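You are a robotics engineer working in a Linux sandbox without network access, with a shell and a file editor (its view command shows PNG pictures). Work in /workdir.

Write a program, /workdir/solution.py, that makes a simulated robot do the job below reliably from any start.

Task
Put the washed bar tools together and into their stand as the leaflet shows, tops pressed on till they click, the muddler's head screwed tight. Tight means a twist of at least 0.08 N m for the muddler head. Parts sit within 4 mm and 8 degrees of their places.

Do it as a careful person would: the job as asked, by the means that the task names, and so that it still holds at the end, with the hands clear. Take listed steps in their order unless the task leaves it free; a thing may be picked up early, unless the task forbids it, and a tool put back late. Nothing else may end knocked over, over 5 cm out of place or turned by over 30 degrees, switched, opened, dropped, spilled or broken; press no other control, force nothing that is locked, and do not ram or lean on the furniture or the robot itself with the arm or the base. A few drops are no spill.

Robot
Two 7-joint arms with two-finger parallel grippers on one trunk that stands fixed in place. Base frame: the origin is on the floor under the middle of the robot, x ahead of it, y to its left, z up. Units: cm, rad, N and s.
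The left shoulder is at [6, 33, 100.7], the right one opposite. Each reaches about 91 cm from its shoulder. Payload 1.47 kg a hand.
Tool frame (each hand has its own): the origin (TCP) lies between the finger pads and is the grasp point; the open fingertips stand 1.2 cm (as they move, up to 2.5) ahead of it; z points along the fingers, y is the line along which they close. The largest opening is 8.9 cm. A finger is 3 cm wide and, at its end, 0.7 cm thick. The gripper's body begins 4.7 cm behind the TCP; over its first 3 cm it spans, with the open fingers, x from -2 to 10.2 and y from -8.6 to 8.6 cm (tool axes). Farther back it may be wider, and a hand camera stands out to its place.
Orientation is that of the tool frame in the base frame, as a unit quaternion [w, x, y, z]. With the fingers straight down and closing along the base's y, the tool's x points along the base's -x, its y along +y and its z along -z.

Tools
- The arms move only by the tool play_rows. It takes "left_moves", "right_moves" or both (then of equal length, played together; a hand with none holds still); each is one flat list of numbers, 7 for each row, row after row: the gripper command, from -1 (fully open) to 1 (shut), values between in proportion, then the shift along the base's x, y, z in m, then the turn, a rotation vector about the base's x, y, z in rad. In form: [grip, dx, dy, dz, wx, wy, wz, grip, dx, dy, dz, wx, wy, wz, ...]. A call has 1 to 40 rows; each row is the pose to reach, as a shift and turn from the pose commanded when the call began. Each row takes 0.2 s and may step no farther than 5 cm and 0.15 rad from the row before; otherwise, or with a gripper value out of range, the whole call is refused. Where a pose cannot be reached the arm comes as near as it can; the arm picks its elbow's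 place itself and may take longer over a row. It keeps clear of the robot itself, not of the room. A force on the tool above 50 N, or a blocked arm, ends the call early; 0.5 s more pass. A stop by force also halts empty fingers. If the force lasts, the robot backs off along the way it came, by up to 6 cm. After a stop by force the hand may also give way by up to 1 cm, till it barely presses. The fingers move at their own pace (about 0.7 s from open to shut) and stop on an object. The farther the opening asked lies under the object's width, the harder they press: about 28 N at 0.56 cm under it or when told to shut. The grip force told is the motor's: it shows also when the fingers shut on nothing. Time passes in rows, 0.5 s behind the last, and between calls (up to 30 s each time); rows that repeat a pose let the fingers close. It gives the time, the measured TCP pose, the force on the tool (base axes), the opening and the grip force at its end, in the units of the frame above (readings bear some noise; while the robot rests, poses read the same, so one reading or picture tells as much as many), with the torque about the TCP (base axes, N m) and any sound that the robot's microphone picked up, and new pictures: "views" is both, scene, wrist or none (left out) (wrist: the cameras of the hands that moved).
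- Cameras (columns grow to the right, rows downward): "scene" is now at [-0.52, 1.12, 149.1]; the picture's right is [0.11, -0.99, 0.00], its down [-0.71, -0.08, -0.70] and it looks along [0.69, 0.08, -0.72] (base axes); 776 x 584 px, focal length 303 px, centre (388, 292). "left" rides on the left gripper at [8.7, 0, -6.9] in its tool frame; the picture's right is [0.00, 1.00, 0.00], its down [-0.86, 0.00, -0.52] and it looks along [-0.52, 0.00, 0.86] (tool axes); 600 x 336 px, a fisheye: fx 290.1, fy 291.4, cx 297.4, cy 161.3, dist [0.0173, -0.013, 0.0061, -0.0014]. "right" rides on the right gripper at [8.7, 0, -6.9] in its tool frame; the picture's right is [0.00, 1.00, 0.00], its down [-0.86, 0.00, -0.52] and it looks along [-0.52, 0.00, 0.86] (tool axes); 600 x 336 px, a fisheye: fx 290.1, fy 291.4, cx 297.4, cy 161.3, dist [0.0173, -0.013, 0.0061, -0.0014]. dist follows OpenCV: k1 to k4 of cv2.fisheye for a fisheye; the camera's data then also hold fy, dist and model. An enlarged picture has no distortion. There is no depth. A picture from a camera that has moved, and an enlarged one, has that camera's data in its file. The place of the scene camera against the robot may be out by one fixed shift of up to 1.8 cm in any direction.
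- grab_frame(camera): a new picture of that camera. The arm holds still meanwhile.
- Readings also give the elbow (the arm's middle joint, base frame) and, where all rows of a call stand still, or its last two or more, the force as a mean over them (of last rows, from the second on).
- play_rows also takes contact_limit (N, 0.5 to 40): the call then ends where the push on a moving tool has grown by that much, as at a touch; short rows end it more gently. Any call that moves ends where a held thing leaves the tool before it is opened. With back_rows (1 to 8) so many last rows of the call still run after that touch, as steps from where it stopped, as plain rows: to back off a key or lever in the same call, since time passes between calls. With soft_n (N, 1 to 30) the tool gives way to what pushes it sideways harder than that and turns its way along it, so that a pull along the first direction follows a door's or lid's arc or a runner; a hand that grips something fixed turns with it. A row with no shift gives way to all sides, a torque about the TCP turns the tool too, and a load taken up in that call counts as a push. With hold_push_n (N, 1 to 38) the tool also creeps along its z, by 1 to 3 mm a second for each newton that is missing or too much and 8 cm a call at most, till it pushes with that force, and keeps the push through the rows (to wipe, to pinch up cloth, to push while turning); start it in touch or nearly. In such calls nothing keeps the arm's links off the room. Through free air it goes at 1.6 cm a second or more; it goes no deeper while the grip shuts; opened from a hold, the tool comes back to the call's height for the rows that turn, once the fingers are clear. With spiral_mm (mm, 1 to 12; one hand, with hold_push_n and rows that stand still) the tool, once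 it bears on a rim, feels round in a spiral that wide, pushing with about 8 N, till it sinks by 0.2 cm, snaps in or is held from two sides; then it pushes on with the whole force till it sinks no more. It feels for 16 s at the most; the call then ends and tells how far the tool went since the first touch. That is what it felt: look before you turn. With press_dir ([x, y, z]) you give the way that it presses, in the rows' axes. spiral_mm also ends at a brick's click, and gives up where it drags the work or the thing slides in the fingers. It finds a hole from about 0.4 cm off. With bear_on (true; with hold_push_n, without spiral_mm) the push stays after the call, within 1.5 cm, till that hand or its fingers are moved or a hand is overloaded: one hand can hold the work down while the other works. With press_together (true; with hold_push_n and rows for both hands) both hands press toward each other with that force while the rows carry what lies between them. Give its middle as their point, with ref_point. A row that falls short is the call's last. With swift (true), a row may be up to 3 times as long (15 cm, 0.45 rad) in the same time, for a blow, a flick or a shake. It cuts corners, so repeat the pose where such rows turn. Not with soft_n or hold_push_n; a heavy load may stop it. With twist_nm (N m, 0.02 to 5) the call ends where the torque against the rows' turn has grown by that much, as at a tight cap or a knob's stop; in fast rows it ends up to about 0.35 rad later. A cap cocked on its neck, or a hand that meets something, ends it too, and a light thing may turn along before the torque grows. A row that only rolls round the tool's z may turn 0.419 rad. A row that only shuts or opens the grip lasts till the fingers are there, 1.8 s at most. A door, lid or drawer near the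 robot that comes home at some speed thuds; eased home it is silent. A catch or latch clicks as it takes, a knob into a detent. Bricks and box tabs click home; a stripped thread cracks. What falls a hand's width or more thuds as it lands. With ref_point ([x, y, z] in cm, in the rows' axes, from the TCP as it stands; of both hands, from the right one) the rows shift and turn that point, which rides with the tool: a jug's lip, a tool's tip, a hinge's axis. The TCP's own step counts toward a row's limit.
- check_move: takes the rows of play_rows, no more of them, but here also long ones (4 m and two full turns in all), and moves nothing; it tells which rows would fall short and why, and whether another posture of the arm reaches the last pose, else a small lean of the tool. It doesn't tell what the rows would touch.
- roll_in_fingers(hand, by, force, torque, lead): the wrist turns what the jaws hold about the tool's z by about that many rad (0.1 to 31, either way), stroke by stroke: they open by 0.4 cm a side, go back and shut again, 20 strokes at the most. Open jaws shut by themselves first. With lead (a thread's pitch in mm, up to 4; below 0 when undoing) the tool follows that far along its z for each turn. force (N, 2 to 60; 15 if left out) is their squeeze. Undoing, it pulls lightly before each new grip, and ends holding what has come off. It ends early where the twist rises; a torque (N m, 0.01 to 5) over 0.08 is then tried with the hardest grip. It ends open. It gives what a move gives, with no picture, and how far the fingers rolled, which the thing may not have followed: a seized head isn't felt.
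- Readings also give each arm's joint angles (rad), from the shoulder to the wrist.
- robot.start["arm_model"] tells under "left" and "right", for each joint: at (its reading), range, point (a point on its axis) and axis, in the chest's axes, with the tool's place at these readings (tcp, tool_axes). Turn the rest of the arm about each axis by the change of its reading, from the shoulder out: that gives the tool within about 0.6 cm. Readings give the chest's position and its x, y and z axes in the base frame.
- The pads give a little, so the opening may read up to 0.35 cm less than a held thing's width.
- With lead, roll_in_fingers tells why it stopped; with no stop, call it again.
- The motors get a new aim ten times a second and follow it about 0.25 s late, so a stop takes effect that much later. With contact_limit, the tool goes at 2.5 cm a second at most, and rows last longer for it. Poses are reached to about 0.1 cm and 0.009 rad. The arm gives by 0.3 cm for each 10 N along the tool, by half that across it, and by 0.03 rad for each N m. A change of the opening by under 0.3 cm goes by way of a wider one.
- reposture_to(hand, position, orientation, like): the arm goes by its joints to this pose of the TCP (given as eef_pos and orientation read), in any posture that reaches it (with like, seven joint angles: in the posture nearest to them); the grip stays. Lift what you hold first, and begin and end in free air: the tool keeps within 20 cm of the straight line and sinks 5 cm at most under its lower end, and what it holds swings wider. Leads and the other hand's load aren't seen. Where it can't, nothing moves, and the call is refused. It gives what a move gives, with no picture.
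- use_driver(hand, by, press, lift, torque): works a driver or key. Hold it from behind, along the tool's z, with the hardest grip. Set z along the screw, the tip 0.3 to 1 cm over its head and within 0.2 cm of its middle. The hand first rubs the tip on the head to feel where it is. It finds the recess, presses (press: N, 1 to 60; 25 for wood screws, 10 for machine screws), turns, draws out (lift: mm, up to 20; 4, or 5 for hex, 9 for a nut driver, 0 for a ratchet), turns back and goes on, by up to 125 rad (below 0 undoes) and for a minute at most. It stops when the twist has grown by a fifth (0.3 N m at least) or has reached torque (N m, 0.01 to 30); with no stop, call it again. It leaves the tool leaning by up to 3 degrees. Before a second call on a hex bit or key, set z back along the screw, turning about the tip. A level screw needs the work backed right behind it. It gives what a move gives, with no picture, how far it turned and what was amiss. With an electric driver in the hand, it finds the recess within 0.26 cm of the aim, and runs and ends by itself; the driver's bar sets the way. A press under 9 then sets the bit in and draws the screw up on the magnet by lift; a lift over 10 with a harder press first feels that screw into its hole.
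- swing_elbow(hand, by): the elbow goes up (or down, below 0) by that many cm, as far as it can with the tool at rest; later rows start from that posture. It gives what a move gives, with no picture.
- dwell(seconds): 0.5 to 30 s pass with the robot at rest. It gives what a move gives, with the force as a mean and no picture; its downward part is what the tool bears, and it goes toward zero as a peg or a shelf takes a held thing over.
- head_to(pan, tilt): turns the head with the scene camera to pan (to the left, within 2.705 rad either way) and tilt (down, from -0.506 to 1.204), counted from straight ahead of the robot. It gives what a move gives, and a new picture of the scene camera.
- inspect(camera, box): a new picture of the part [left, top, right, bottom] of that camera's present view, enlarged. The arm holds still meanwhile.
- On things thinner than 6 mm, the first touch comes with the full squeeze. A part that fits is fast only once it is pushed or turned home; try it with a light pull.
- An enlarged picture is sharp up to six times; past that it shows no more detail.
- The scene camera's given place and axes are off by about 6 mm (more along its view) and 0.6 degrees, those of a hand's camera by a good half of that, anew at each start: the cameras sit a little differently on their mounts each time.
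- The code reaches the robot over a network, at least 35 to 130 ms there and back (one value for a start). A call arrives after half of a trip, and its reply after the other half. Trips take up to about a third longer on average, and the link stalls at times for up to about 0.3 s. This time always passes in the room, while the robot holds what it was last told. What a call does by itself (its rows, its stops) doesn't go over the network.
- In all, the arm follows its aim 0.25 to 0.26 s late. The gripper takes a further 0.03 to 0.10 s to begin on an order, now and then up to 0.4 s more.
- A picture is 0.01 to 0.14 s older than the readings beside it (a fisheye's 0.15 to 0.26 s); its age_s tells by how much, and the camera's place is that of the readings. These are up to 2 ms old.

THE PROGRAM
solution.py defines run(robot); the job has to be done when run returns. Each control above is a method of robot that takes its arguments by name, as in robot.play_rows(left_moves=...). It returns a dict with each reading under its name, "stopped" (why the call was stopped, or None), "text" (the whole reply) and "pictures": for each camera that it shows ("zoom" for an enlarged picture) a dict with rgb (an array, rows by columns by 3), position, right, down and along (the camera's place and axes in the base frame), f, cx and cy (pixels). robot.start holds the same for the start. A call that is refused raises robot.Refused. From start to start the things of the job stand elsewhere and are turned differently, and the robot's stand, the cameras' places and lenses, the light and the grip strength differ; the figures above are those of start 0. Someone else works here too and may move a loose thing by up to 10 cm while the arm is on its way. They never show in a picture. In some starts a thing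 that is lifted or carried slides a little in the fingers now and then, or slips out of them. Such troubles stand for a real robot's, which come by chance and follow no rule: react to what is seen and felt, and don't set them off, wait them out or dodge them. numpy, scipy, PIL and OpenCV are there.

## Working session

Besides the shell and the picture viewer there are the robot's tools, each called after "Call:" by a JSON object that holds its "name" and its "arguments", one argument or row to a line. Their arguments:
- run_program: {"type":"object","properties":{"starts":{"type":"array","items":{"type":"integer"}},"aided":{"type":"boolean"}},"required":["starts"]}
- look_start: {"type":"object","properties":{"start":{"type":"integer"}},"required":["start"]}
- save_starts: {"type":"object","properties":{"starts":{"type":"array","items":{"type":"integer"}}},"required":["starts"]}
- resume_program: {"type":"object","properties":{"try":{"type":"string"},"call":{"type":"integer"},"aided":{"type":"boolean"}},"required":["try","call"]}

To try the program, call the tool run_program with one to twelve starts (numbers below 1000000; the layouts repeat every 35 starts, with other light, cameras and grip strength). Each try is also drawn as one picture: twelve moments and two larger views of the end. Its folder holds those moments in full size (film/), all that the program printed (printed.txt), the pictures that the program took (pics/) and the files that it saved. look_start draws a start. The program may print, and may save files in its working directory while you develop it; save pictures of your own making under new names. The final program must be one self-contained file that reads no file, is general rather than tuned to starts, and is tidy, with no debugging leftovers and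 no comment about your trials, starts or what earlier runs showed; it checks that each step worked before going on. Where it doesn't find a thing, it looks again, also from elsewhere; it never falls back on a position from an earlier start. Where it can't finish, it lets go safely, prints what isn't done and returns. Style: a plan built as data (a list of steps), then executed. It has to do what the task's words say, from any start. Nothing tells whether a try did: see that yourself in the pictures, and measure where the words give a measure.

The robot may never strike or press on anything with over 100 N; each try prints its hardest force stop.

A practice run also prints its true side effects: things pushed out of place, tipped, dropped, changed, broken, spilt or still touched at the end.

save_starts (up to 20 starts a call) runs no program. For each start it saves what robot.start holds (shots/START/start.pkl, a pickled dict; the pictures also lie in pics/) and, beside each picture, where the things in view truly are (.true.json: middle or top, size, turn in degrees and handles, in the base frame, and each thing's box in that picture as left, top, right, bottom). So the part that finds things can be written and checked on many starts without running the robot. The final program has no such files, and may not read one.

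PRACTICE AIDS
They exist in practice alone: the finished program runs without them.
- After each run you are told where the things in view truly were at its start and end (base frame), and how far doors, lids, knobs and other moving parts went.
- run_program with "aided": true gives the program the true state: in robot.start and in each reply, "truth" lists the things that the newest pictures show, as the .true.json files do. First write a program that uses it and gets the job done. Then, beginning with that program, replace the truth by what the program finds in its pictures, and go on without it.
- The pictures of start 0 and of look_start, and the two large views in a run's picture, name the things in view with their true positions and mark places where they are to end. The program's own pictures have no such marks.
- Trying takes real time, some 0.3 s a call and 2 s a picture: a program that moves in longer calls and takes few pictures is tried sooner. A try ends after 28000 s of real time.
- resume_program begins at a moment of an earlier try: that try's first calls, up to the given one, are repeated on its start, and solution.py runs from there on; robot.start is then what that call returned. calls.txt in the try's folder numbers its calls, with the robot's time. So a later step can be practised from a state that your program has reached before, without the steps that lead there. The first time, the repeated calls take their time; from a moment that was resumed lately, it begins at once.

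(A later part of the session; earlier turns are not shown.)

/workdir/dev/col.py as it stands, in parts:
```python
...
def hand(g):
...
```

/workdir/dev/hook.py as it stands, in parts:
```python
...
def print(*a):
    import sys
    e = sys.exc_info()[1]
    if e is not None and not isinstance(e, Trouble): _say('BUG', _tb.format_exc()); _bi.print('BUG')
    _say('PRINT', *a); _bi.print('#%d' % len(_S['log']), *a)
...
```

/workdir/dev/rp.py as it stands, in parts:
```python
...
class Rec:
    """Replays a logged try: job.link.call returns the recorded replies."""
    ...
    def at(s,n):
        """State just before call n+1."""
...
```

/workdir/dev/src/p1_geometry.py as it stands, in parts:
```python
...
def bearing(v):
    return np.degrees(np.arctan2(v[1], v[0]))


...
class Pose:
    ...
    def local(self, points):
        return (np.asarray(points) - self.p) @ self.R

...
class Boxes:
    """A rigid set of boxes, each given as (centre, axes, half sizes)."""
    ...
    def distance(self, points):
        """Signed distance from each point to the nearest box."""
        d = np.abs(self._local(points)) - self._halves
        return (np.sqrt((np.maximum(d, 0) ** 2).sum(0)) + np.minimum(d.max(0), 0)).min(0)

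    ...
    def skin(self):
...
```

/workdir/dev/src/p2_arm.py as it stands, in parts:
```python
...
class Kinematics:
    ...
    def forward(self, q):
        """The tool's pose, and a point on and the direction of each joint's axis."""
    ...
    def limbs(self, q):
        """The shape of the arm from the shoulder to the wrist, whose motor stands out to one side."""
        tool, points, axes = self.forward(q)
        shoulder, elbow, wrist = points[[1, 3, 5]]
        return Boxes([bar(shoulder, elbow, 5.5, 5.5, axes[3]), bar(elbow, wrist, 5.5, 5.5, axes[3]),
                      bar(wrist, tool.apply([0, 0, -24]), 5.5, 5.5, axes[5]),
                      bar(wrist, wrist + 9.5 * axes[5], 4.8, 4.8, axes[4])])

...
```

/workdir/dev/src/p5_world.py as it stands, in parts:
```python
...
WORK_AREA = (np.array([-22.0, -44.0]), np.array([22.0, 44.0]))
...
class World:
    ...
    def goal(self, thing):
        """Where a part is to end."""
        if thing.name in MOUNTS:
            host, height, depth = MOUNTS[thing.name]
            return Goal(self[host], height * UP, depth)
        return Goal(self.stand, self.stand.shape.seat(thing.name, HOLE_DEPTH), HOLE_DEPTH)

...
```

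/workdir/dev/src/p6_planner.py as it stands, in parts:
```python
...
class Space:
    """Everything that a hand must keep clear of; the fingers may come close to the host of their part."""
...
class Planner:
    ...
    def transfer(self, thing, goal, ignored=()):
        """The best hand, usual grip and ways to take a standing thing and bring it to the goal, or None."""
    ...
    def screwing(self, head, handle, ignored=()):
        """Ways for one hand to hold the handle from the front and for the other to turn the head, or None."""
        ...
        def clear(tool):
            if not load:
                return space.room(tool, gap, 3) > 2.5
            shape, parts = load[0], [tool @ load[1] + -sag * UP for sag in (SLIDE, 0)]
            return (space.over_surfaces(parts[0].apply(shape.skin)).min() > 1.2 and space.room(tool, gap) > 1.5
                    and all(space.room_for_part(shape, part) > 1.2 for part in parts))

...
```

```bash
cd /workdir/dev && cat src/p5_world.py; cat rp.py; cat build.sh
```

```text
# --------------------------------------------------------------------------
# Keeping track of where things are
# --------------------------------------------------------------------------

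LOOSE = ('body', 'top', 'cap', 'bottle', 'handle', 'head', 'reamer', 'large thimble', 'small thimble')
RACKED = ('stirrer 1', 'stirrer 2', 'julep', 'pourer', 'pick 1', 'pick 2', 'pick 3', 'pick 4')
# Other things that may stand near, with the corners of the part of the counter to search, from the stand.
LEFT, BACK, RIGHT = ((-22, 20), (20, 55)), ((10, -30), (36, 35)), ((-22, -68), (22, -38))
BYSTANDERS = {'red syrup': LEFT, 'green syrup': LEFT, 'carafe': BACK, 'kettle': BACK, 'cup 1': RIGHT, 'cup 2': RIGHT}
# Parts that go on other parts: the host, the height of the part's foot on it, and how deep the two overlap.
MOUNTS = {'top': ('body', 8.9, 0.9), 'cap': ('top', 3.7, 1.45), 'pourer': ('bottle', 8.3, 1.3),
          'head': ('handle', 12.9, 0.9)}
WORK_AREA = (np.array([-22.0, -44.0]), np.array([22.0, 44.0]))
SLENDER = ('pick', 'stirrer', 'julep')
SURE, GOOD, LIKELY, DOUBTFUL = 0.72, 0.65, 0.5, 0.33


class Goal(namedtuple('Goal', 'base point depth axes', defaults=[None])):
    """Where a part's foot is to rest: a point of its base, that deep under the rim; with no base, in the open."""

    @property
    def pose(self):
        if not self.base:
            return Pose(self.point, self.axes)
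        return Pose(self.base.pose.apply(self.point), about_z(self.base.pose.yaw))

    @property
    def host(self):
        return self.base if self.base and isinstance(self.base.shape, Turned) else None


class Eyes:
    """The three cameras."""

    def __init__(self, link, hands):
        self.link, self.hands = link, {hand.name: hand for hand in hands}
        self.cameras = {'scene': Camera('scene', 1.5), **{name: Camera(name, 0.4) for name in self.hands}}
        self.plain = {name: self._view(name, picture) for name, picture in link.readings['pictures'].items()}
        self.on_tool = {name: hand.pose.inverse() @ self.plain[name].stated for name, hand in self.hands.items()}

    def _view(self, name, picture):
        limbs = [(hand.pose, gripper(hand.gap), 0.03 if hand.name == name else 0.3) for hand in self.hands.values()]
        limbs += [(Pose(), hand.arm.limbs(hand.joints), 1.0) for hand in self.hands.values() if hand.name != name]
        return View(picture, self.cameras[name], limbs)

    def turn_head(self, pan, tilt):
        self.plain['scene'] = self._view('scene', self.link.call('head_to', pan=pan, tilt=tilt)['pictures']['scene'])
        return self.plain['scene']

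    def steady(self):
        self.link.call('dwell', seconds=0.5)

    def whole(self, name):
        return self._view(name, self.link.call('grab_frame', camera=name)['pictures'][name])

    def part(self, name, frame):
        reply = self.link.call('inspect', camera=name, box=[int(x) for x in frame])
        return self._view(name, reply['pictures']['zoom'])

    def frame(self, name, points):
        """The part of a camera's present view that takes in the points."""
        plain = self.plain[name]
        place = self.hands[name].pose @ self.on_tool[name] if name in self.hands else plain.stated
        uv = np.clip(plain.project(points, place @ plain.camera.mount), 0, plain.size)
        size = np.clip(np.ptp(uv, axis=0) + 10, 120, plain.size)
        corner = np.clip((uv.min(0) + uv.max(0) - size) / 2, 0, plain.size - size)
        return (*corner, *(corner + size))

    def zoom(self, name, points):
        return self.part(name, self.frame(name, points))

    def aim_at(self, hand, point, heading, pitch, height):
        """The tool pose at this height from which the hand's camera sees the point above the fingers."""
        camera = Pose(R=attitude(heading, pitch)) @ self.on_tool[hand.name]
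        ray = camera.R @ [0, -0.15, 1]
        return Pose(point + ray * (height + camera.p[2] - point[2]) / ray[2] - camera.p, attitude(heading, pitch))


def corners(low, high):
    return np.array(list(itertools.product(*zip(low, high))), float)


def around(point, reach):
    return point + corners([-reach] * 3, [reach] * 3)


def lattice(low, high, step):
    """The middles of level square tiles that cover a rectangle."""
    counts = np.maximum(1, np.ceil((high - low) / step))
    xs, ys = ((a + b) / 2 + step * (np.arange(n) - (n - 1) / 2) for a, b, n in zip(low, high, counts))
    return [np.array([x, y]) for x in xs for y in ys]


class World:
    """All things, and how they are found and followed in the pictures."""

    def __init__(self, hands):
        self.hands = hands
        self.things = {name: Thing(name) for name in ('stand', 'rack', *LOOSE, *RACKED, *BYSTANDERS)}
        self.stand, self.rack = self['stand'], self['rack']

    def __getitem__(self, name):
        return self.things[name]

    def known(self, *but):
        return [thing for thing in self.things.values() if thing.pose and thing not in but]

    def missing(self):
        """The things of the job that are not found, and any other that was seen before and has gone."""
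        return [thing for thing in self.things.values()
                if not thing.pose and (thing.name not in BYSTANDERS or thing.last_pose)]

    def area(self, margin=0.0):
        return self.stand.pose.p[:2] + WORK_AREA[0] - margin, self.stand.pose.p[:2] + WORK_AREA[1] + margin

    def goal(self, thing):
        """Where a part is to end."""
        if thing.name in MOUNTS:
            host, height, depth = MOUNTS[thing.name]
            return Goal(self[host], height * UP, depth)
        return Goal(self.stand, self.stand.shape.seat(thing.name, HOLE_DEPTH), HOLE_DEPTH)

    def rack_seat(self, thing):
        depth = MOUNTS[thing.name][2] if thing.name in MOUNTS else HOLE_DEPTH
        return Goal(self.rack, self.rack.shape.seat(thing.name, depth), depth)

    def homes(self, thing):
        """The seats in which a part may be found."""
        goals = [self.goal(thing)] if thing.name in LOOSE + RACKED else []
        goals += [self.rack_seat(thing)] if thing.name in RACKED else []
        return [goal for goal in goals if goal.base.pose]

    def in_place(self, thing):
        goal = self.goal(thing)
        if not (thing.pose and goal.base.pose) or (goal.host and not self.in_place(goal.host)):
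            return False
        off = thing.pose.apply(goal.depth * UP) - goal.pose.apply(goal.depth * UP)
        return (norm(level(off)) < (0.35 if goal.host else 0.5) and -0.7 < off[2] < 0.35 and thing.pose.tilt < 7
                and (not thing.shape.blade or abs(wrapped(thing.pose.yaw - goal.pose.yaw, 180)) < 7))

    def sunk(self, thing):
        """How far a thing must rise to come out of whatever it stands in."""
        cloud = thing.cloud()
        foot = cloud[cloud[:, 2].argmin()]
        rims = [other.cloud()[:, 2].max() for other in self.known(thing) if (
            other.shape.solid.distance(other.pose.local(foot[None]))[0] < 0 if isinstance(other.shape, Block)
            else other.pose.p[2] < foot[2] - 1 and norm(level(thing.middle - other.middle)) < other.shape.radius)]
        return max(0, max(rims, default=0) - foot[2])

    def refit(self, thing, views, pose=None, reaches=(0.35, 0.2, 0.1, 0.06)):
        """Fit a thing that rests at about this pose, with the freedom that its support leaves it."""
        pose, others, slender = pose or thing.pose, self.known(thing), thing.kind in SLENDER
        if isinstance(thing.shape, Block):
            doubt = (1, 1, 0, 0, 0, 0.1)
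        elif pose.tilt > 12:
            doubt = (1, 1, 0, 0, 0, 0.2)
        elif pose.p[2] < COUNTER + 0.3:
            doubt = (1, 1, 0, 0, 0, 0)
        elif slender:
            doubt = (0.1, 0.1, 0, 0.05, 0.05, 0.3 if thing.shape.blade else 0)
        else:
            doubt = (0.15, 0.15, 0, 0.01, 0.01, 0)
        best = fit(thing.shape, pose, views, doubt, reaches, others)
        if slender and pose.tilt < 12 and best.score < GOOD:
            pivot = pose.apply(HOLE_DEPTH / 2 * UP)
            upright = Pose(pivot - HOLE_DEPTH / 2 * UP, about_z(pose.yaw))
            leaning = [upright.turned(turn(0.07 * way), pivot) for way in circle(0.7, 1)]
            best = best_of([best, *(fit(thing.shape, start, views, doubt, reaches, others) for start in leaning)])
        return best

    def move_block(self, block, pose):
        """Note a block's new pose; what stands in it goes along."""
        held, change = [hand.load for hand in self.hands], pose @ block.pose.inverse()
        riders = [thing for thing in self.known(block, *held) if not thing.on_counter()
                  and block.shape.solid.distance(block.pose.local(thing.pose.at_height(COUNTER + 1).p[None]))[0] < 0]
        for thing in (block, *riders):
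            thing.pose = change @ thing.pose

    def follow_block(self, block, view):
        """Refit a block in a close view."""
        others, shifts = self.known(block), square(0.6, 0.05)
        scores = scan(view, block.shape, block.anchor, shifts, others, spacing=6) - 0.6 * norm(shifts) ** 2
        found = fit(block.shape, block.anchor + shifts[scores.argmax()], [view], (0.2, 0.2, 0, 0, 0, 0), (0.1, 0.06),
                    others)
        self.move_block(block, found.pose if found.score > LIKELY else block.anchor)

    def track_block(self, block, views):
        """Follow a block in the head's views, even if it has been moved far."""
        self.move_block(block, block.anchor)
        found = self.refit(block, views)
        pose = found.pose if found.score > LIKELY else self.find_block(block, views, *self.area())
        if pose and norm(pose.apply(block.shape.skin) - block.cloud()).max() > 0.3:
            block.anchor, block.faint = pose, False
            self.move_block(block, pose)

    def refit_load(self, hand, views):
        """Find how the load sits in the fingers, where it may have slid or swung."""
        thing, tool = hand.load, hand.pose
        pose = tool @ hand.hold
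        across = unit(np.cross(tool.R[:, 1], pose.axis))
        frame = Pose(hand.pinch(pose), np.column_stack([across, np.cross(pose.axis, across), pose.axis]))

        def attempt(slide, swing, play=0.5):
            start = frame @ Pose(slide * UP, about_y(swing)) @ frame.inverse() @ pose
            doubt = (0.5, 0.1, play, 0.03, 0.2 if thing.kind in SLENDER else 0.4 * play + 0.01,
                     0.4 if thing.shape.blade else 0)
            found = fit(thing.shape, start, views, doubt, (0.3, 0.15, 0.08, 0.05), self.known(thing), frame)
            return self.by_its_foot(thing, found.pose, frame, views) if thing.shape.blade else found

        unmoved, best = attempt(0, 0, play=0.01), attempt(0, 0)
        if unmoved.score < SURE:
            best = best_of(attempt(*start) for start in itertools.product((0.4, 0, -0.4, -0.8, -1.2, -1.7), fan(5, 1)))
        if best.score < LIKELY:
            starts = [*itertools.product((0, -0.6, -1.2), fan(6, 4)[3:]), *itertools.product((-2.3, -3, -3.7), fan(8, 1))]
            best = best_of([best, *(attempt(*start) for start in starts)])
        if best.score < unmoved.score + 0.04:
            best = unmoved
        if best.score > DOUBTFUL:
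            hand.hold, thing.pose = tool.inverse() @ best.pose, best.pose

    def by_its_foot(self, thing, pose, pinch, views):
        """A load's fit with its foot counting for half, as a blade near the hand's lens outweighs all else."""
        foot, others, shifts, head = Foot(thing.shape, 1.0), self.known(thing), square(0.6, 0.04), views[-1]
        scores = scan(head, foot, pose, shifts, others, blur=0.6, spacing=1) - 0.3 * norm(shifts) ** 2
        lever = pose.p - pinch.p
        start = pose.turned(turn(np.cross(lever, shifts[scores.argmax()]) / (lever @ lever)), pinch.p)
        swung = fit(foot, start, [head], (0, 0, 0, 0.1, 0.1, 0), (0.12, 0.08), others, pinch).pose
        return best_of(Fit(p, np.mean([likeness(shape, p, views, others) for shape in (thing.shape, foot)]))
                       for p in (pose, swung))

    def shows(self, thing, view):
        """Whether enough of a thing is in view to tell if it is there."""
        others = self.known(thing)
        blocks = [other for other in others if isinstance(other.shape, Block)]
        edges = thing.pose.apply(thing.shape.edges(thing.pose.local(view.pose.p), 0.4)[0])
        above_holes = np.all([block.shape.solid.distance(block.pose.local(edges)) > 0 for block in blocks], 0)
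        seen = view.clear(edges[above_holes], others)
        return len(seen) and seen.mean() > 0.55 and len(view.outline(thing.shape, thing.pose, others)[0]) > 25

    def check(self, things, views):
        """Follow those of the things that should show in the views; returns the ones that are not there."""
        gone = []
        for thing in things:
            telling = [view for view in views if not thing.faint and self.shows(thing, view)]
            if telling and max(likeness(thing.shape, thing.pose, [v], self.known(thing)) for v in telling) < DOUBTFUL:
                best = best_of(self.refit(thing, [view]) for view in telling)
                if best.score < DOUBTFUL:
                    gone.append(thing)
                elif best.score > LIKELY and thing.on_counter():
                    thing.pose = best.pose
        return gone

    def on_counter(self):
        held = [hand.load for hand in self.hands]
        return [thing for thing in self.known(*held) if thing.on_counter()]

    def collides(self, thing, pose):
        """Whether a thing cannot be at this pose for another that is there."""
        cloud, middle = pose.apply(thing.shape.skin), pose.apply(thing.shape.centre)
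        others = [other for other in self.known(thing) if not any(
            MOUNTS.get(a.name, [None])[0] == b.name for a, b in ((thing, other), (other, thing)))]
        return any(norm(middle - other.middle) < 1.5 or 'thimble' not in other.name
                   and (other.shape.depth(other.pose.local(cloud)) > 0.3).mean() > 0.03 for other in others)

    def assign(self, guesses, views):
        """Give things their places, surest first, and near ones before far ones. guesses is a list of (thing, pose)."""
        fits = []
        for thing, pose in guesses:
            pose, score = self.refit(thing, views, pose, (0.4, 0.2, 0.1))
            moved = norm(pose.p - thing.last_pose.p) if thing.last_pose else np.nan
            fits.append((score - 0.2 * (moved > 20), moved < 0.6, thing, pose))
        for score, stayed, thing, pose in sorted(fits, key=lambda f: -f[0]):
            enough = DOUBTFUL if stayed or (thing.name in BYSTANDERS and not thing.last_pose) else LIKELY
            if not thing.pose and score > enough and not self.collides(thing, pose):
                thing.pose, thing.faint = pose, stayed

    def search_area(self, thing):
        """The corners of the part of the counter where a missing thing may be."""
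        low, high = self.area()
        if not thing.last_pose:
            return low, high
        near = thing.last_pose.p[:2] - 14, thing.last_pose.p[:2] + 14
        return near if thing.name in BYSTANDERS else (np.minimum(low, near[0]), np.maximum(high, near[1]))

    def standing_guesses(self, thing, views, low, high):
        """Where within a rectangle a thing may stand on the counter, as judged from each view."""
        guesses = []
        for view in views:
            close = view.camera.name != 'scene'
            tile = 4 if close else max(7, 2 * thing.shape.radius)
            poses = [Pose([*xy, COUNTER]) for xy in lattice(low, high, tile)
                     if not close or norm(xy - view.pose.p[:2]) < 15]
            guesses += proposals(thing.shape, poses, tile / 2, [view], self.known(), 1 if close else 2)
        if thing.last_pose:
            guesses += proposals(thing.shape, [Pose(thing.last_pose.at_height(COUNTER).p)], 2, views, self.known(), 1)
        return [(thing, pose) for pose in guesses]

    def find_block(self, block, views, low, high):
        """The pose of a block within a rectangle, or None."""
        poses = [Pose([*xy, COUNTER + block.shape.height], about_z(yaw))
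                 for xy in lattice(low, high, 10) for yaw in fan(3, 5)]
        best = best_of(self.refit(block, views, pose, (0.8, 0.4, 0.2))
                       for pose in proposals(block.shape, poses, 5, views, self.known(block), 3))
        return best.pose if best.score > 0.4 else None

    def suspect_points(self, thing, views):
        """Where a fallen part may lie, and within what distance: by what is new in the head's views, or as it was."""
        shape, last, found = thing.shape, thing.last_pose.p, []
        for view in views:
            view.mark_unexplained(self.known(), solid=True)
            for pose in tumbled_poses(shape, [view], view, 3):
                middle, eye = pose.apply(shape.centre), view.pose.p
                point = eye + (middle - eye) * (COUNTER + 2.5 - eye[2]) / (middle[2] - eye[2])
                support = sketch_support(view, shape, middle[None], pose.axis[None], 0.12)[0]
                found.append((support / (1 + (norm(level(point - last)) / 35) ** 2), point))
        points = []
        for _, point in sorted(found, key=lambda f: -f[0])[:4]:
            if all(norm(point - other) > 4 for other in points):
                points.append(point)
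        host = self.goal(thing).host
        if host and host.pose and norm(level(host.middle - last)) < 6:
            points.insert(0, host.pose.apply(host.shape.length * UP))
        return [(point, 3.5) for point in points] + [(level(last) + (COUNTER + 2.5) * UP, 11)]

    def fit_fallen(self, thing, head, close, point):
        """The best fit near a point of a part that may lie at any tilt."""
        shape, others = thing.shape, self.known(thing)
        head = max(head, key=lambda view: -norm(view.project(point) - view.centre))
        for view in close:
            view.mark_unexplained(others)
        views = [head, *close]
        starts = [pose for lead in views[:2] for pose in tumbled_poses(shape, views, lead, 4, point[2] - 2.5)]
        starts = [spun(pose, spin) for pose in distinct(starts, 6) for spin in range(0, 180 if shape.blade else 1, 45)]
        starts += [thing.last_pose, *(goal.pose for goal in self.homes(thing))]
        starts += [pose for _, pose in self.standing_guesses(thing, views[:2], point[:2] - 10, point[:2] + 10)]

        def attempt(pose):
            found = fit(shape, pose, views, (1, 1, 1, 0.2, 0.2, 0.3 if shape.blade else 0), (0.3, 0.15, 0.08), others,
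                        pose @ Pose(shape.centre))
            seen = [view.novelty(shape, found.pose, others) for view in close]
            possible = (found.pose.apply(shape.skin)[:, 2].min() > COUNTER - 0.5 and sum(len(s) > 25 for s in seen) > 1
                        and np.concatenate(seen).mean() > 0.6 and not self.collides(thing, found.pose))
            return found if possible else Fit(pose, -1)

        best = best_of(attempt(pose) for pose in starts if norm(level(pose.p - point)) < 16)
        if best.score <= DOUBTFUL:
            return best
        twin = best_of(attempt(end_for_end(shape, best.pose) + 0.7 * slide * best.pose.axis) for slide in fan(1, 2))
        options = []
        for pose in [found.pose for found in (best, twin) if found.score > DOUBTFUL]:
            stayed = norm(pose.apply(shape.centre) - thing.last_pose.apply(shape.centre)) < 2
            for start in (pose, *laid_flat(shape, pose)):
                found = self.refit(thing, views, self.at_rest(thing, start), (0.15, 0.08))
                weight = 1 + 0.15 * (start is not pose) + 0.1 * stayed * (pose.axis @ thing.last_pose.axis)
                options.append((weight * evidence(shape, found.pose, views, others), found))
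        pose, score = max(options, key=lambda option: option[0])[1]
        moved = norm(pose.apply(shape.centre) - thing.last_pose.apply(shape.centre)) > 0.6
        thing.tumbled |= score > DOUBTFUL and (askew(pose) or thing.astray and moved)
        return Fit(end_for_end(shape, pose) if self.reversed(thing, pose, close) else pose, score)

    def reversed(self, thing, pose, views):
        """Whether a hollow part is really the other way round; the views are asked only once it has tumbled."""
        if not (thing.shape.hollow and thing.tumbled):
            return thing.shape.hollow and pose.tilt > 165
        as_is, turned = (evidence(thing.shape.hollow, p, views, self.known(thing))
                         for p in (pose, end_for_end(thing.shape, pose)))
        return turned > as_is + 6

    def at_rest(self, thing, pose):
        """The pose, moved onto the seat or surface that it all but rests on."""
        shape, middle = thing.shape, pose.apply(thing.shape.centre)
        for home in self.homes(thing):
            if pose.tilt < 8 and norm(home.pose.p - pose.p) < 0.5:
                return Pose(home.pose.p, about_z(pose.yaw))
        if thing.name in LOOSE and abs(pose.axis[2]) > 0.99:
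            pose = pose_along(shape, middle, np.sign(pose.axis[2]) * UP)
        floors = np.array([COUNTER, *(block.pose.p[2] - z for block in (self.stand, self.rack) for z in (0, HOLE_DEPTH))])
        gaps = floors - pose.apply(shape.skin)[:, 2].min()
        gap = gaps[np.abs(gaps).argmin()] if abs(gaps[0]) > 0.45 else gaps[0]
        return pose + gap * UP if abs(gap) < 0.5 else pose
from lib import *
import os
class Rec:
    """Replays a logged try: job.link.call returns the recorded replies."""
    class Refused(Exception): pass
    def __init__(s,run):
        s.dir=f'/workdir/runs/{run}'; d=pickle.load(open(s.dir+'/log.pkl','rb')); s.log=d['log']; s.end=d['end']; s.file=dict(zip([0]+s.pics(),sorted({int(f.split('_')[0]) for f in os.listdir(s.dir+'/pics')}))); s.start=s.withpics(d['start'],0); s.n=0
        s.job=Job(s); s.w=s.job.world
        n=[i for i,e in enumerate(s.log) if e['name']=='head_to'][0]+1; s.at(n-1); s.job.eyes.turn_head(0,0)
    def withpics(s,r,n):
        r=dict(r); r['pictures']={c:dict(p,rgb=cv2.imread(f'{s.dir}/pics/{s.file[n]:03d}_{c}.png')[...,::-1].copy()) for c,p in r['pictures'].items()}; return r
    def __getattr__(s,name):
        def f(**k):
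            e=s.log[s.n]; s.n+=1; assert e['name']==name,(s.n,e['name'],name); return s.withpics(e['reply'],s.n)
        return f
    def at(s,n):
        """State just before call n+1."""
        s.n=n; j=s.job; sn=s.log[n]['snap'] if n<len(s.log) else s.end; P=lambda p:p and Pose(*p)
        for k,p in sn['things'].items(): j.world[k].pose=P(p)
        for k,p in sn['mounts'].items(): j.eyes.cameras[k].mount=P(p)
        for h in j.hands:
            l,ho,aim=sn['hands'][h.name]; h.load=l and j.world[l]; h.hold=P(ho); h.aim=P(aim)
        j.link.readings=next((e['reply'] for e in s.log[:n][::-1] if 'left_eef_pos' in e['reply']),s.start)
        return j
    def view(s,n):
        """The view of call n (state must be set by at())."""
        e=s.log[n-1]; r=s.withpics(e['reply'],n); old=s.job.link.readings
        s.job.link.readings=next((e['reply'] for e in s.log[:n][::-1] if 'left_eef_pos' in e['reply']),s.start)
        v=s.job.eyes._view(e['args'].get('camera','scene'),list(r['pictures'].values())[0]); s.job.link.readings=old; v.truth=r.get('truth'); v.n=n; return v
    def pics(s): return [i+1 for i,e in enumerate(s.log) if e['reply']['pictures']]
def sup(v,t,others,n=300,pad=1.25,pose=None):
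    pose=pose or t.pose; uv=v.project(pose.apply(t.shape.skin)); uv=np.clip(uv,-20,v.size+20); c=(uv.min(0)+uv.max(0))/2; h=(uv.max(0)-uv.min(0)).max()/2*pad+3; sc=n/2/h
    M=np.array([[sc,0,n/2-sc*c[0]],[0,sc,n/2-sc*c[1]]]); im=cv2.warpAffine(gam(np.clip(v.rgb,0,255),.7),M,(n,n),flags=cv2.INTER_CUBIC)
    o=[x for x in others if x is not t]; s=v.support(t.shape,pose,o)
    for u,a in zip(v.outline(t.shape,pose,o)[1]*sc+M[:,2],s): cv2.circle(im,(int(u[0]*16),int(u[1]*16)),12,(0,255,0) if a>.4 else (255,0,255),-1,cv2.LINE_AA,4)
    cv=v.colour_votes(t.shape,pose,o)
    cv2.putText(im,'%s #%s e%.2f n%d c%d/%d'%(t.name,getattr(v,'n',''),s.mean() if len(s) else 0,len(s),cv.sum(),cv.size),(2,12),0,.42,(255,255,0)); return im
#!/bin/bash
# build.sh [final | extra files...]
cd /workdir/dev
if [ "$1" = final ]; then cat src/p*.py > ../solution.py; else cat src/p*.py hook.py "$@" > ../solution.py; fi
d=bak/$(date +%d_%H%M%S); mkdir -p $d; cp -r src hook.py $d/
python3 -m py_compile ../solution.py && wc -l ../solution.py; rm -rf ../__pycache__
```

```bash
cd /workdir/dev && cat lib.py | head -40; cat > a1.py <<'EOF'
from rp import *
import re, lib
def W_(w): return '%s p%.0f h%.0f r%.1f o%.1f' % (w.hand.name, 180 - w.tool.tilt, bearing(w.tool.axis), w.room, w.opening)
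seen=[]
old=Space.room_for_arm
def rfa(self,hand,q):
    v=old(self,hand,q)
    if v<1.01:
        L=hand.arm.limbs(q); out=[]
        for i in range(4):
            B=Boxes([(L.centres[i],L.axes[i],L.halves[i])])
            d=B.distance(self.points[::3]); oc=B.skin[self.stand.local(B.skin)[:,0]>WORK_AREA[0][0]-2]
            out.append('%d: pts %.1f at %s, counter %.1f'%(i,d.min(),self.points[::3][d.argmin()].round(0),oc[:,2].min(initial=999)-80))
        t,p,a=hand.arm.forward(q)
        seen.append((hand.name,p[5].round(1),a[5].round(2),out))
    return v
Space.room_for_arm=rfa
for run,n,what in [('019_start1',400,'s'),('019_start39',497,'s'),('015_start14',417,'s'),('019_start37',185,'julep'),('019_start39',182,'julep')]:
    r=Rec(run); j=r.at(n); seen.clear()
    if what=='s': x=j.planner.screwing(j.world['head'],j.world['handle'])
    else: t=j.world[what]; x=j.planner.transfer(t,j.world.goal(t))
    print(run,n,what,bool(x),len(seen))
    for s in seen[:4]: print('   ',s)
EOF
OMP_NUM_THREADS=1 timeout 550 python3 a1.py; grep -h "screwing" ../runs/019_start1/trace.txt ../runs/019_start39/trace.txt; grep -h "transfer julep" ../runs/019_start37/trace.txt ../runs/019_start39/trace.txt
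```

```text
import glob,pickle,sys,time
for f in sorted(glob.glob('/workdir/dev/src/p*.py')): exec(compile(open(f).read(),f,'exec'))
from cam import tile,save,gam,grid
np.set_printoptions(linewidth=200,suppress=True,precision=3)
TN={'brass shaker body':'body','bitters bottle':'bottle','wooden muddler handle':'handle','large thimble measure':'large thimble','small thimble measure':'small thimble','brass stirrer':'stirrer','cocktail pick':'pick','julep strainer':'julep','lemon reamer':'reamer','brass strainer top':'top','brass shaker cap':'cap','muddler head':'head'}
def qpose(st,h):
    w,x,y,z=st[h+'_orientation']; return Pose(st[h+'_eef_pos'],Rotation.from_quat([x,y,z,w]).as_matrix())
def load(run):
    L=pickle.load(open(f'/workdir/runs/{run}/log.pkl','rb')); C={'scene':Camera('scene',1.5),'left':Camera('left',.4),'right':Camera('right',.4)}; V=[]
    for e in L:
        g=[(qpose(e['state'],h),gripper(e['state'][h+'_finger_gap']),.03) for h in('left','right')] if e['state'] else []
        v=View(e['pic'],C[e['cam']],g); v.tag=e['tag']; v.truth=e['truth']; v.state=e['state']; V.append(v)
    return V,C
def truths(s):
    from g4 import truth
    out=[]
    for t in truth(s):
        k=TN[t['name']]; out.append(Thing(k,Pose([*t['centre'][:2],t['foot_top_z'][0]],about_z(t['yaw']+90 if k in('stirrer','julep') else 0))))
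    return out
def draw(v,things,others=(),sc=1,col=(0,255,0),g=.7):
    im=gam(np.clip(v.rgb,0,255),g)
    if sc!=1: im=cv2.resize(im,None,fx=sc,fy=sc,interpolation=cv2.INTER_CUBIC)
    for t in things:
        _,uv,_=v.outline(t.shape,t.pose,[o for o in others if o is not t])
        for u in (uv+.5)*sc-.5: im[int(round(u[1])),int(round(u[0]))]=col
    return im
def crop(v,t,others=(),n=300,pad=1.25):
    uv=v.project(t.cloud()); c=(uv.min(0)+uv.max(0))/2; h=(uv.max(0)-uv.min(0)).max()/2*pad+3; sc=n/2/h
    M=np.array([[sc,0,n/2-sc*c[0]],[0,sc,n/2-sc*c[1]]]); im=cv2.warpAffine(gam(np.clip(v.rgb,0,255),.7),M,(n,n),flags=cv2.INTER_CUBIC)
    for u in v.outline(t.shape,t.pose,[o for o in others if o is not t])[1]*sc+M[:,2]: cv2.circle(im,(int(u[0]*16),int(u[1]*16)),10,(0,255,0),-1,cv2.LINE_AA,4)
    return im
S0={0:(71.4,6.8),1:(60.2,5.6),2:(66,6),3:(61.6,-1.8),4:(72,-4),5:(71.2,6.2),6:(66.2,2.8),7:(70.2,-9.2),8:(61.8,3.4),9:(66.4,7.8)}
def loadcal(s):
    out=pickle.load(open('/workdir/dev/cal011.pkl','rb')); V,C=load(f'011_start{s}')
    for k in C: C[k].mount=Pose(*out[s][2][k])
    return V,C,Thing('stand',Pose(*out[s][:2]))
def rect(v,frame,xr,yr,sc,g=.7):
    Y,X=np.meshgrid(np.arange(yr[1],yr[0],-1/sc),np.arange(xr[1],xr[0],-1/sc)); uv=v.project(frame.apply(np.stack([X,Y,0*X],-1))).astype(np.float32)
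    return gam(np.clip(cv2.remap(v.rgb,uv,None,cv2.INTER_CUBIC),0,255),g)
def scene(s):
019_start1 400 s False 0
019_start39 497 s False 0
015_start14 417 s False 0
019_start37 185 julep False 0
019_start39 182 julep False 0
#400 t721 screwing NONE (0s)
#400 t721 screwing left p82 h-8 r1.2 o3.4 arc 0 | right p14 h39 r1.1 o4.5 arc 90 (1s)
#429 t763 screwing left p82 h-8 r1.2 o3.4 arc 0 | right p14 h39 r1.1 o4.5 arc 90 (1s)
#497 t894 screwing NONE (0s)
#497 t894 screwing left p82 h-8 r1.2 o3.4 arc 0 | right p14 h39 r1.0 o4.5 arc 90 (1s)
#530 t937 screwing left p82 h-8 r1.2 o3.4 arc 0 | right p14 h39 r1.0 o4.5 arc 90 (1s)
#185 t327 transfer julep NONE (3s)
#185 t327 transfer julep right p46 h45 r1.1 o2.9 -> right p46 h48 r1.6 o2.3 (3s)
#225 t377 transfer julep right p46 h45 r1.1 o2.9 -> right p46 h48 r1.6 o2.3 (3s)
#182 t311 transfer julep NONE (2s)
#182 t311 transfer julep right p46 h47 r1.2 o2.9 -> right p46 h48 r1.6 o2.3 (1s)
#217 t353 transfer julep right p46 h47 r1.2 o2.9 -> right p46 h48 r1.6 o2.3 (1s)
```

```bash
cd /workdir/dev && grep -h "screwing" ../runs/015_start14/trace.txt ../runs/015_start18/trace.txt; grep -h "pick 3" ../runs/015_start18/trace.txt | head; awk 'length>120 {print FILENAME": "FNR": "length}' src/*.py; cat src/p3_shapes.py
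```

```text
#417 t613 screwing NONE (0s)
#417 t613 screwing left p88 h-0 r1.2 o3.4 arc 0 | right p14 h47 r1.5 o4.5 arc 90 (2s)
#480 t700 screwing left p88 h-0 r1.2 o3.4 arc 0 | right p14 h47 r1.5 o4.5 arc 90 (2s)
#403 t613 screwing NONE (0s)
#403 t613 screwing left p82 h-8 r1.3 o3.4 arc 0 | right p14 h40 r1.1 o4.5 arc 90 (1s)
#465 t697 screwing left p82 h-8 r1.3 o3.4 arc 0 | right p14 h40 r1.1 o4.5 arc 90 (2s)
      pick 3 [60.23 -27.10 80.60] tilt 1.3 yaw 3
#675 t1040 ===== put pick 3
#675 t1040 transfer pick 3 right p40 h-11 r1.6 o3.0 -> right p40 h76 r0.7 o3.0 (2s)
#682 t1054 confirm pick 3 [60.30 -27.10 80.60] tilt 1.7 yaw 3 score 0.93 TRUE d[-0.02 -0.07 -0.  ] yaw 2.0 {'tilt': 2} stand [66.14 -8.28] (3s)
#687 t1060 close_on pick 3 gap 1.18 of 1.18 F[-0.7 -0.2 -0.2] (2s)
#693 t1069 in hand pick 3 [59.89 -17.64 85.07] tilt 0.8 yaw -269 moved [ 0.03 -0.16  0.  ] score 0.82 n2 TRUE d[ 0.01 -0.18  0.07] yaw 91.0 {'tilt': 1}
#700 t1080 lower pick 3 True short 0.03 off [ 0.03 -0.01] (11s)
#704 t1083 confirm pick 3 [59.93 -17.50 80.80] tilt 3.4 yaw -269 score 0.89 TRUE d[-0.06 -0.16 -0.  ] yaw 91.0 {'tilt': 3} stand [66.23 -8.32] (4s)
src/p5_world.py: 216: 122
src/p5_world.py: 379: 122
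src/p6_planner.py: 23: 121
src/p6_planner.py: 237: 122
src/p6_planner.py: 298: 124

# --------------------------------------------------------------------------
# The shapes of the things
# --------------------------------------------------------------------------

COUNTER = 80.0
HOLE_DEPTH = 3.2


def circle(radius, step):
    """Unit vectors round the z axis, about step apart at this radius."""
    a = np.linspace(0, 2 * np.pi, int(2 * np.pi * radius / step) + 6, endpoint=False)
    return np.c_[np.cos(a), np.sin(a), np.zeros_like(a)]


# Bounds on log(red / green), log(blue / green) and log(brightness / the picture's median).
COLOURS = {
    'brass': ((0.1, 0.7), (-2.6, -0.6), (-1.6, 9)), 'yellow': ((0.05, 0.45), (-9, -1.25), (-1, 9)),
    'wood': ((0.28, 0.75), (-1.4, -0.5), (-1.5, 0.5)), 'dark wood': ((0.2, 0.9), (-1.1, -0.12), (-9, -0.25)),
    'red glass': ((0.28, 2.0), (-1.3, 0.0), (-9, 0.3)), 'red': ((0.65, 9), (-0.7, 0.2), (-1.2, 9)),
    'cream': ((-0.05, 0.35), (-0.75, 0.05), (-1, 9)), 'white': ((-0.08, 0.25), (-0.55, 0.1), (-0.6, 9)),
    'steel': ((-0.12, 0.24), (-0.55, 0.12), (-1.3, 9)), 'green': ((-9, 0.05), (-9, -0.45), (-9, 9)),
    'black': ((-0.3, 0.4), (-0.6, 0.3), (-9, -0.8)),
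}


class Turned:
    """A turned part: its profile (height, radius) from the foot up, the corners (by number) or other circles
    that show all round, and its colours as (from height, to height, name). It may have a blade on its end, or a
    hollow: the height of its open end, and the height and radius of a circle that shows through that end alone.
    """

    def __init__(self, profile, rings=(), colours=(), blade=None, hollow=None):
        self.z, self.r = np.array([(profile[0][0], 0), *profile, (profile[-1][0], 0)], float).T
        self.z += 1e-5 * np.arange(len(self.z))
        self.rings, self.colours, self.blade = rings, colours, blade
        self.hollow = hollow and Hollow(*hollow, self.r.max() - 0.25)
        self.normals = unit(np.c_[np.diff(self.z), -np.diff(self.r)])
        self.skin, self.skin_normals = self._surface(0.45 if self.r.max() < 4 else 0.9)
        self.length, self.radius = self.skin[:, 2].max(), max(self.r.max(), self.skin[:, 1].max())
        self.centre, self.bound = self.length / 2 * UP, np.hypot(self.length / 2, self.radius)

    def radius_at(self, z):
        return np.interp(z, self.z[1:-1], self.r[1:-1], left=0, right=0)

    def sag(self, axes):
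        """How far the lowest point lies under the middle, for each direction of the axis."""
        return (norm(axes[:, :2])[:, None] * self.r - axes[:, 2:] * (self.z - self.length / 2)).max(1)

    def depth(self, points):
        """How far each point lies inside."""
        return self.radius_at(points[:, 2]) - norm(points[:, :2])

    def _surface(self, step):
        points, normals = [self.z[-1] * UP[None]], [UP[None]]
        for z0, z1, r0, r1, (out, up) in zip(self.z, self.z[1:], self.r, self.r[1:], self.normals):
            for t in np.linspace(0, 1, int(np.hypot(z1 - z0, r1 - r0) / step) + 1, endpoint=False):
                r = r0 + t * (r1 - r0)
                c = circle(r, step)
                points.append(r * c + (z0 + t * (z1 - z0)) * UP)
                normals.append(out * c + up * UP)
        if self.blade:
            points.append(self.blade.outward(self.blade.disc.skin))
            normals.append(unit(self.blade.disc.skin_normals @ self.blade.axes.T))
        return np.vstack(points), np.vstack(normals)

    def patches(self, eye):
        """For each band of colour, some points on it that face the eye."""
        facing = self.skin[(unit(eye - self.skin) * self.skin_normals).sum(1) > 0.35]
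        for low, high, colour in self.colours:
            points = facing[(facing[:, 2] > low) & (facing[:, 2] < high)]
            yield colour, points[np.linspace(0, len(points) - 1, min(len(points), 24)).astype(int)]

    def edges(self, eye, step):
        """Points on the edges that show from the eye, and the edges' directions."""
        points, tangents = [], []
        reach, facing = np.hypot(eye[0], eye[1]) + 1e-9, np.arctan2(eye[1], eye[0])
        for z0, z1, r0, r1, (out, up) in zip(self.z, self.z[1:], self.r, self.r[1:], self.normals):
            cosine = (r0 - up * (eye[2] - z0) / out) / reach if out > 0.01 else 2
            if abs(cosine) < 1:
                n = int(np.hypot(z1 - z0, r1 - r0) / step) + 1
                t = (np.arange(n)[:, None] + 0.5) / n
                for a in (facing + np.arccos(cosine), facing - np.arccos(cosine)):
                    c = np.array([np.cos(a), np.sin(a), 0])
                    a0, a1 = r0 * c + z0 * UP, r1 * c + z1 * UP
                    points.append(a0 + t * (a1 - a0))
                    tangents.append(np.tile(unit(a1 - a0), (n, 1)))
        corners = list(zip(self.z[1:-1], self.r[1:-1]))
        for i, (z, r) in enumerate(corners + [ring for ring in self.rings if isinstance(ring, tuple)]):
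            c = circle(r, step)
            if i < len(corners) and i not in self.rings:
                front = [out * (c @ eye - r) + up * (eye[2] - z) > 0 for out, up in self.normals[i:i + 2]]
                c = c[front[0] != front[1]]
            points.append(r * c + z * UP)
            tangents.append(np.c_[-c[:, 1], c[:, 0], c[:, 2]])
        points, tangents = np.vstack(points), np.vstack(tangents)
        shown = ~self.hides(points, eye, -0.04)
        points, tangents = [points[shown]], [tangents[shown]]
        if self.blade:
            rim, along = self.blade.disc.edges(self.blade.inward(eye), step)
            points.append(self.blade.outward(rim))
            tangents.append(along @ self.blade.axes.T)
        return np.vstack(points), np.vstack(tangents)

    def hides(self, points, eye, margin=0.0):
        """Which points have this part between them and the eye."""
        way = unit(eye - points) + 1e-9
        t = (self.z[1:-1] - points[:, 2:]) / way[:, 2:]
        crossings = points[:, None, :2] + t[..., None] * way[:, None, :2]
        hidden = ((t > 0.1) & (norm(crossings) < self.r[1:-1] + margin)).any(1)
        t = -(points[:, :2] * way[:, :2]).sum(1) / (way[:, :2] ** 2).sum(1)
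        nearest = points + np.maximum(t, 0.2)[:, None] * way
        radius = self.radius_at(nearest[:, 2])
        hidden |= (radius > 0) & (norm(nearest[:, :2]) < radius + margin)
        if self.blade:
            hidden |= self.blade.disc.hides(self.blade.inward(points), self.blade.inward(eye), margin)
        return hidden


class Hollow(namedtuple('Hollow', 'end height radius mouth')):
    def edges(self, eye, step):
        c, part_way = circle(self.radius, step), (self.end - self.height) / (eye[2] - self.height + 1e-9)
        c = c[(norm(self.radius * c + part_way * level(eye - self.radius * c)) < self.mouth) & (0 < part_way < 1)]
        return self.radius * c + self.height * UP, np.cross(UP, c)


class Foot:
    """The lowest stretch of a part."""

    def __init__(self, shape, height):
        self.shape, self.height, self.skin = shape, height, shape.skin

    def edges(self, eye, step):
        points, tangents = self.shape.edges(eye, step)
        return points[points[:, 2] < self.height], tangents[points[:, 2] < self.height]

    def patches(self, eye):
        return ()


class Blade:
    """A disc or lens, narrowed by a factor, that faces along a part's x with its middle at a height."""

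    def __init__(self, disc, narrowing, height):
        self.disc = disc
        self.axes = np.array([[0, 0, 1], [narrowing, 0, 0], [0, 1, 0]], float)
        self.origin = np.array([-disc.length / 2, 0, height])

    def outward(self, points):
        return points @ self.axes.T + self.origin

    def inward(self, points):
        return (points - self.origin) @ np.linalg.inv(self.axes).T


def lens(half_thickness, radius):
    return Turned([(half_thickness * (np.sin(a) - np.sin(-1.35)), radius * np.cos(a))
                   for a in np.linspace(-1.35, 1.35, 9)])


Hole = namedtuple('Hole', 'x y radius')


class Block:
    """A block with holes in its top; the origin lies in the top, x points away from the robot."""

    def __init__(self, low, high, height, holes):
        self.low, self.high, self.height = np.array(low), np.array(high), height
        self.holes = {name: Hole(*hole) for name, hole in holes.items()}
        self.solid = Boxes([box([*low, -height], [*high, 0])])
        self.skin = self.solid.skin
        self.centre, self.bound = self.solid.centres[0], norm(self.solid.halves[0])

    def seat(self, name, depth):
        """The point that lies this deep in the hole of this name."""
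        hole = self.holes[name]
        return np.array([hole.x, hole.y, -depth])

    def depth(self, points):
        """How far each point lies inside."""
        off_holes = [np.maximum(norm(points[:, :2] - [hole.x, hole.y]) - hole.radius, -HOLE_DEPTH - points[:, 2])
                     for hole in self.holes.values()]
        return np.min([-self.solid.distance(points), *off_holes], 0)

    def patches(self, eye):
        return ()

    def edges(self, eye, step):
        points, tangents = [], []
        for hole in self.holes.values():
            c = circle(hole.radius, step)
            points.append(hole.radius * c + [hole.x, hole.y, 0])
            tangents.append(np.c_[-c[:, 1], c[:, 0], c[:, 2]])
        (x0, y0), (x1, y1) = self.low, self.high
        corners = np.array([[x0, y0, 0], [x1, y0, 0], [x1, y1, 0], [x0, y1, 0]])
        for a, b in zip(corners, np.roll(corners, 1, 0)):
            t = np.linspace(0.02, 0.98, int(norm(b - a) / step / 2))[:, None]
            points.append(a + t * (b - a))
            tangents.append(np.tile(unit(b - a), (len(t), 1)))
        return np.vstack(points), np.vstack(tangents)

    def hides(self, points, eye, margin=0.0):
        return self.solid.hides(points, eye, -0.03)


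SYRUP = [(0, 2.5), (10.7, 2.5), (13.3, 1.25), (15.3, 1.25)]
SHAPES = {
    'stand': Block((-8.2, -14.6), (7.8, 11.0), height=4.0, holes={
        'body': (3.4, 7.2, 2.6), 'julep': (6, 0, 0.66), 'stirrer 1': (6, -6.8, 0.5), 'stirrer 2': (6, -12.2, 0.5),
        'bottle': (0, 0, 2.0), 'handle': (0, -6.4, 1.2), 'reamer': (0, -12.2, 0.95),
        'large thimble': (-5.2, 8.2, 1.8), 'small thimble': (-5.8, 3.0, 1.4), 'pick 1': (-6.2, -2.0, 0.265),
        'pick 2': (-6.2, -5.6, 0.265), 'pick 3': (-6.2, -9.2, 0.265), 'pick 4': (-6.2, -12.8, 0.265)}),
    'rack': Block((-23.7, -5.5), (1.75, 5.5), height=3.8, holes={
        'julep': (0, 0, 0.66), 'stirrer 1': (-6.05, 3.5, 0.5), 'stirrer 2': (-6.05, -3.5, 0.5),
        'pick 1': (-16.9, 3.5, 0.265), 'pick 2': (-16.9, -3.5, 0.265), 'pick 3': (-11.5, 3.5, 0.265),
        'pick 4': (-11.5, -3.5, 0.265), 'pourer': (-22.0, 3.5, 0.68), 'spare': (-22.0, -3.5, 0.9)}),
    'body': Turned([(0, 2.27), (9.8, 2.83)], [1], [(1, 9.5, 'brass')]),
    'top': Turned([(0, 2.36), (0.65, 2.4), (0.7, 2.8), (1.5, 2.85), (2.3, 2.65), (3.0, 2.35), (3.7, 1.27),
                   (4.95, 1.27), (5.1, 1.12)], [8], [(1, 5.2, 'brass')]),
    'cap': Turned([(0, 1.57), (2.0, 1.57), (2.1, 1.44)], [2, (0, 1.38)], [(0.3, 2.2, 'brass')], hollow=(0, 1.5, 1.38)),
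    'bottle': Turned([(0, 1.9), (5.7, 1.9), (6.8, 1.68), (7.85, 1.05), (9.6, 1.05)], [1, 4, (3.3, 1.9), (9.6, 0.66)],
                     [(0.3, 3.1, 'red glass'), (3.5, 5.5, 'cream'), (5.9, 9.5, 'red glass')]),
    'pourer': Turned([(0, 0.43), (0.2, 0.55), (1.3, 0.55), (1.3, 1.02), (2.3, 1.02), (2.3, 0.38), (4.5, 0.2)], [4, 6],
                     [(1.4, 4.6, 'steel')]),
    'handle': Turned([(0, 1.1), (12.33, 1.1), (12.43, 1.05), (12.43, 0.38), (13.7, 0.38), (13.8, 0.31)], [2, 5],
                     [(0.5, 12, 'dark wood')]),
    'head': Turned([(0, 1.35), (2.3, 1.35), (2.6, 1.12)], [1], [(0.3, 2.7, 'white')], hollow=(0, 0.01, 0.42)),
    'reamer': Turned([(0, 0.83), (8, 0.83), (8, 1.62), (9.2, 1.62), (11.3, 1.05), (12.6, 0.2)], [],
                     [(0.5, 7.5, 'wood'), (8.2, 12.4, 'yellow')]),
    'large thimble': Turned([(0, 1.55), (0.15, 1.7), (6.6, 1.7)], [2], [(0.5, 6.5, 'steel')], hollow=(6.6, 0.4, 1.6)),
    'small thimble': Turned([(0, 1.15), (0.15, 1.3), (5.4, 1.3)], [2], [(0.5, 5.3, 'steel')], hollow=(5.4, 0.4, 1.2)),
    'pick': Turned([(0, 0.1), (0.5, 0.17), (7.65, 0.17), (7.65, 0.59), (8.65, 0.59), (9, 0.24)], [4, 5],
                   [(7.9, 9.1, 'red')]),
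    'stirrer': Turned([(0, 0.25), (0.15, 0.4), (4.1, 0.4), (4.5, 0.27), (15.2, 0.27)], [], [(0.5, 18.5, 'brass')],
                      Blade(lens(0.25, 1.8), 0.6, 16.9)),
    'julep': Turned([(0, 0.42), (0.15, 0.57), (8.4, 0.57), (9, 0.35)], [], [(0.5, 8.5, 'black')],
                    Blade(Turned([(0, 2.48), (0.2, 2.48)], [0, 1]), 1, 11.5)),
    'red syrup': Turned(SYRUP, [(5.3, 2.5), (9.1, 2.5)], [(0.3, 4.5, 'red glass'), (9.5, 12.5, 'red glass')]),
    'green syrup': Turned(SYRUP, [(5.3, 2.5), (9.1, 2.5)], [(0.3, 4.5, 'green'), (9.5, 12.5, 'green')]),
    'carafe': Turned([(0, 5.15), (3, 5.45), (11.1, 3.55), (11.1, 5.1), (11.6, 5.1), (11.6, 1.95), (18.75, 5.7)],
                     [4, 6], [(12, 18.7, 'cream')]),
    'kettle': Turned([(0, 8.8), (2, 8.8), (2, 8.1), (21.3, 5.9), (23.8, 2)], [1, 3], [(0.2, 1.9, 'black')]),
    'cup': Turned([(0, 3), (2.5, 4.7), (6.45, 5.5)], [2]),
}


class Thing:
    """A named thing and where it is believed to be (None while that is unknown).

    A faint thing is one that was missed in a picture although it had not moved. One that is astray may lie at any
    tilt, and one that has tumbled may stand on either end. A block's pose follows the close views of the hand that
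    works at it; its anchor is where the head sees it.
    """

    def __init__(self, name, pose=None):
        self.name, self.pose, self.last_pose, self.anchor = name, pose, None, None
        self.faint, self.astray, self.tumbled, self.searches = False, False, False, 0
        self.kind = name.rstrip(' 1234')
        self.shape = SHAPES[self.kind]

    @property
    def middle(self):
        return self.pose.apply(self.shape.centre)

    def cloud(self):
        return self.pose.apply(self.shape.skin)

    def lose(self, astray=False):
        self.last_pose, self.pose, self.astray, self.searches = self.pose, None, astray, 0

    def on_counter(self):
        return isinstance(self.shape, Turned) and self.cloud()[:, 2].min() < COUNTER + 0.3
```

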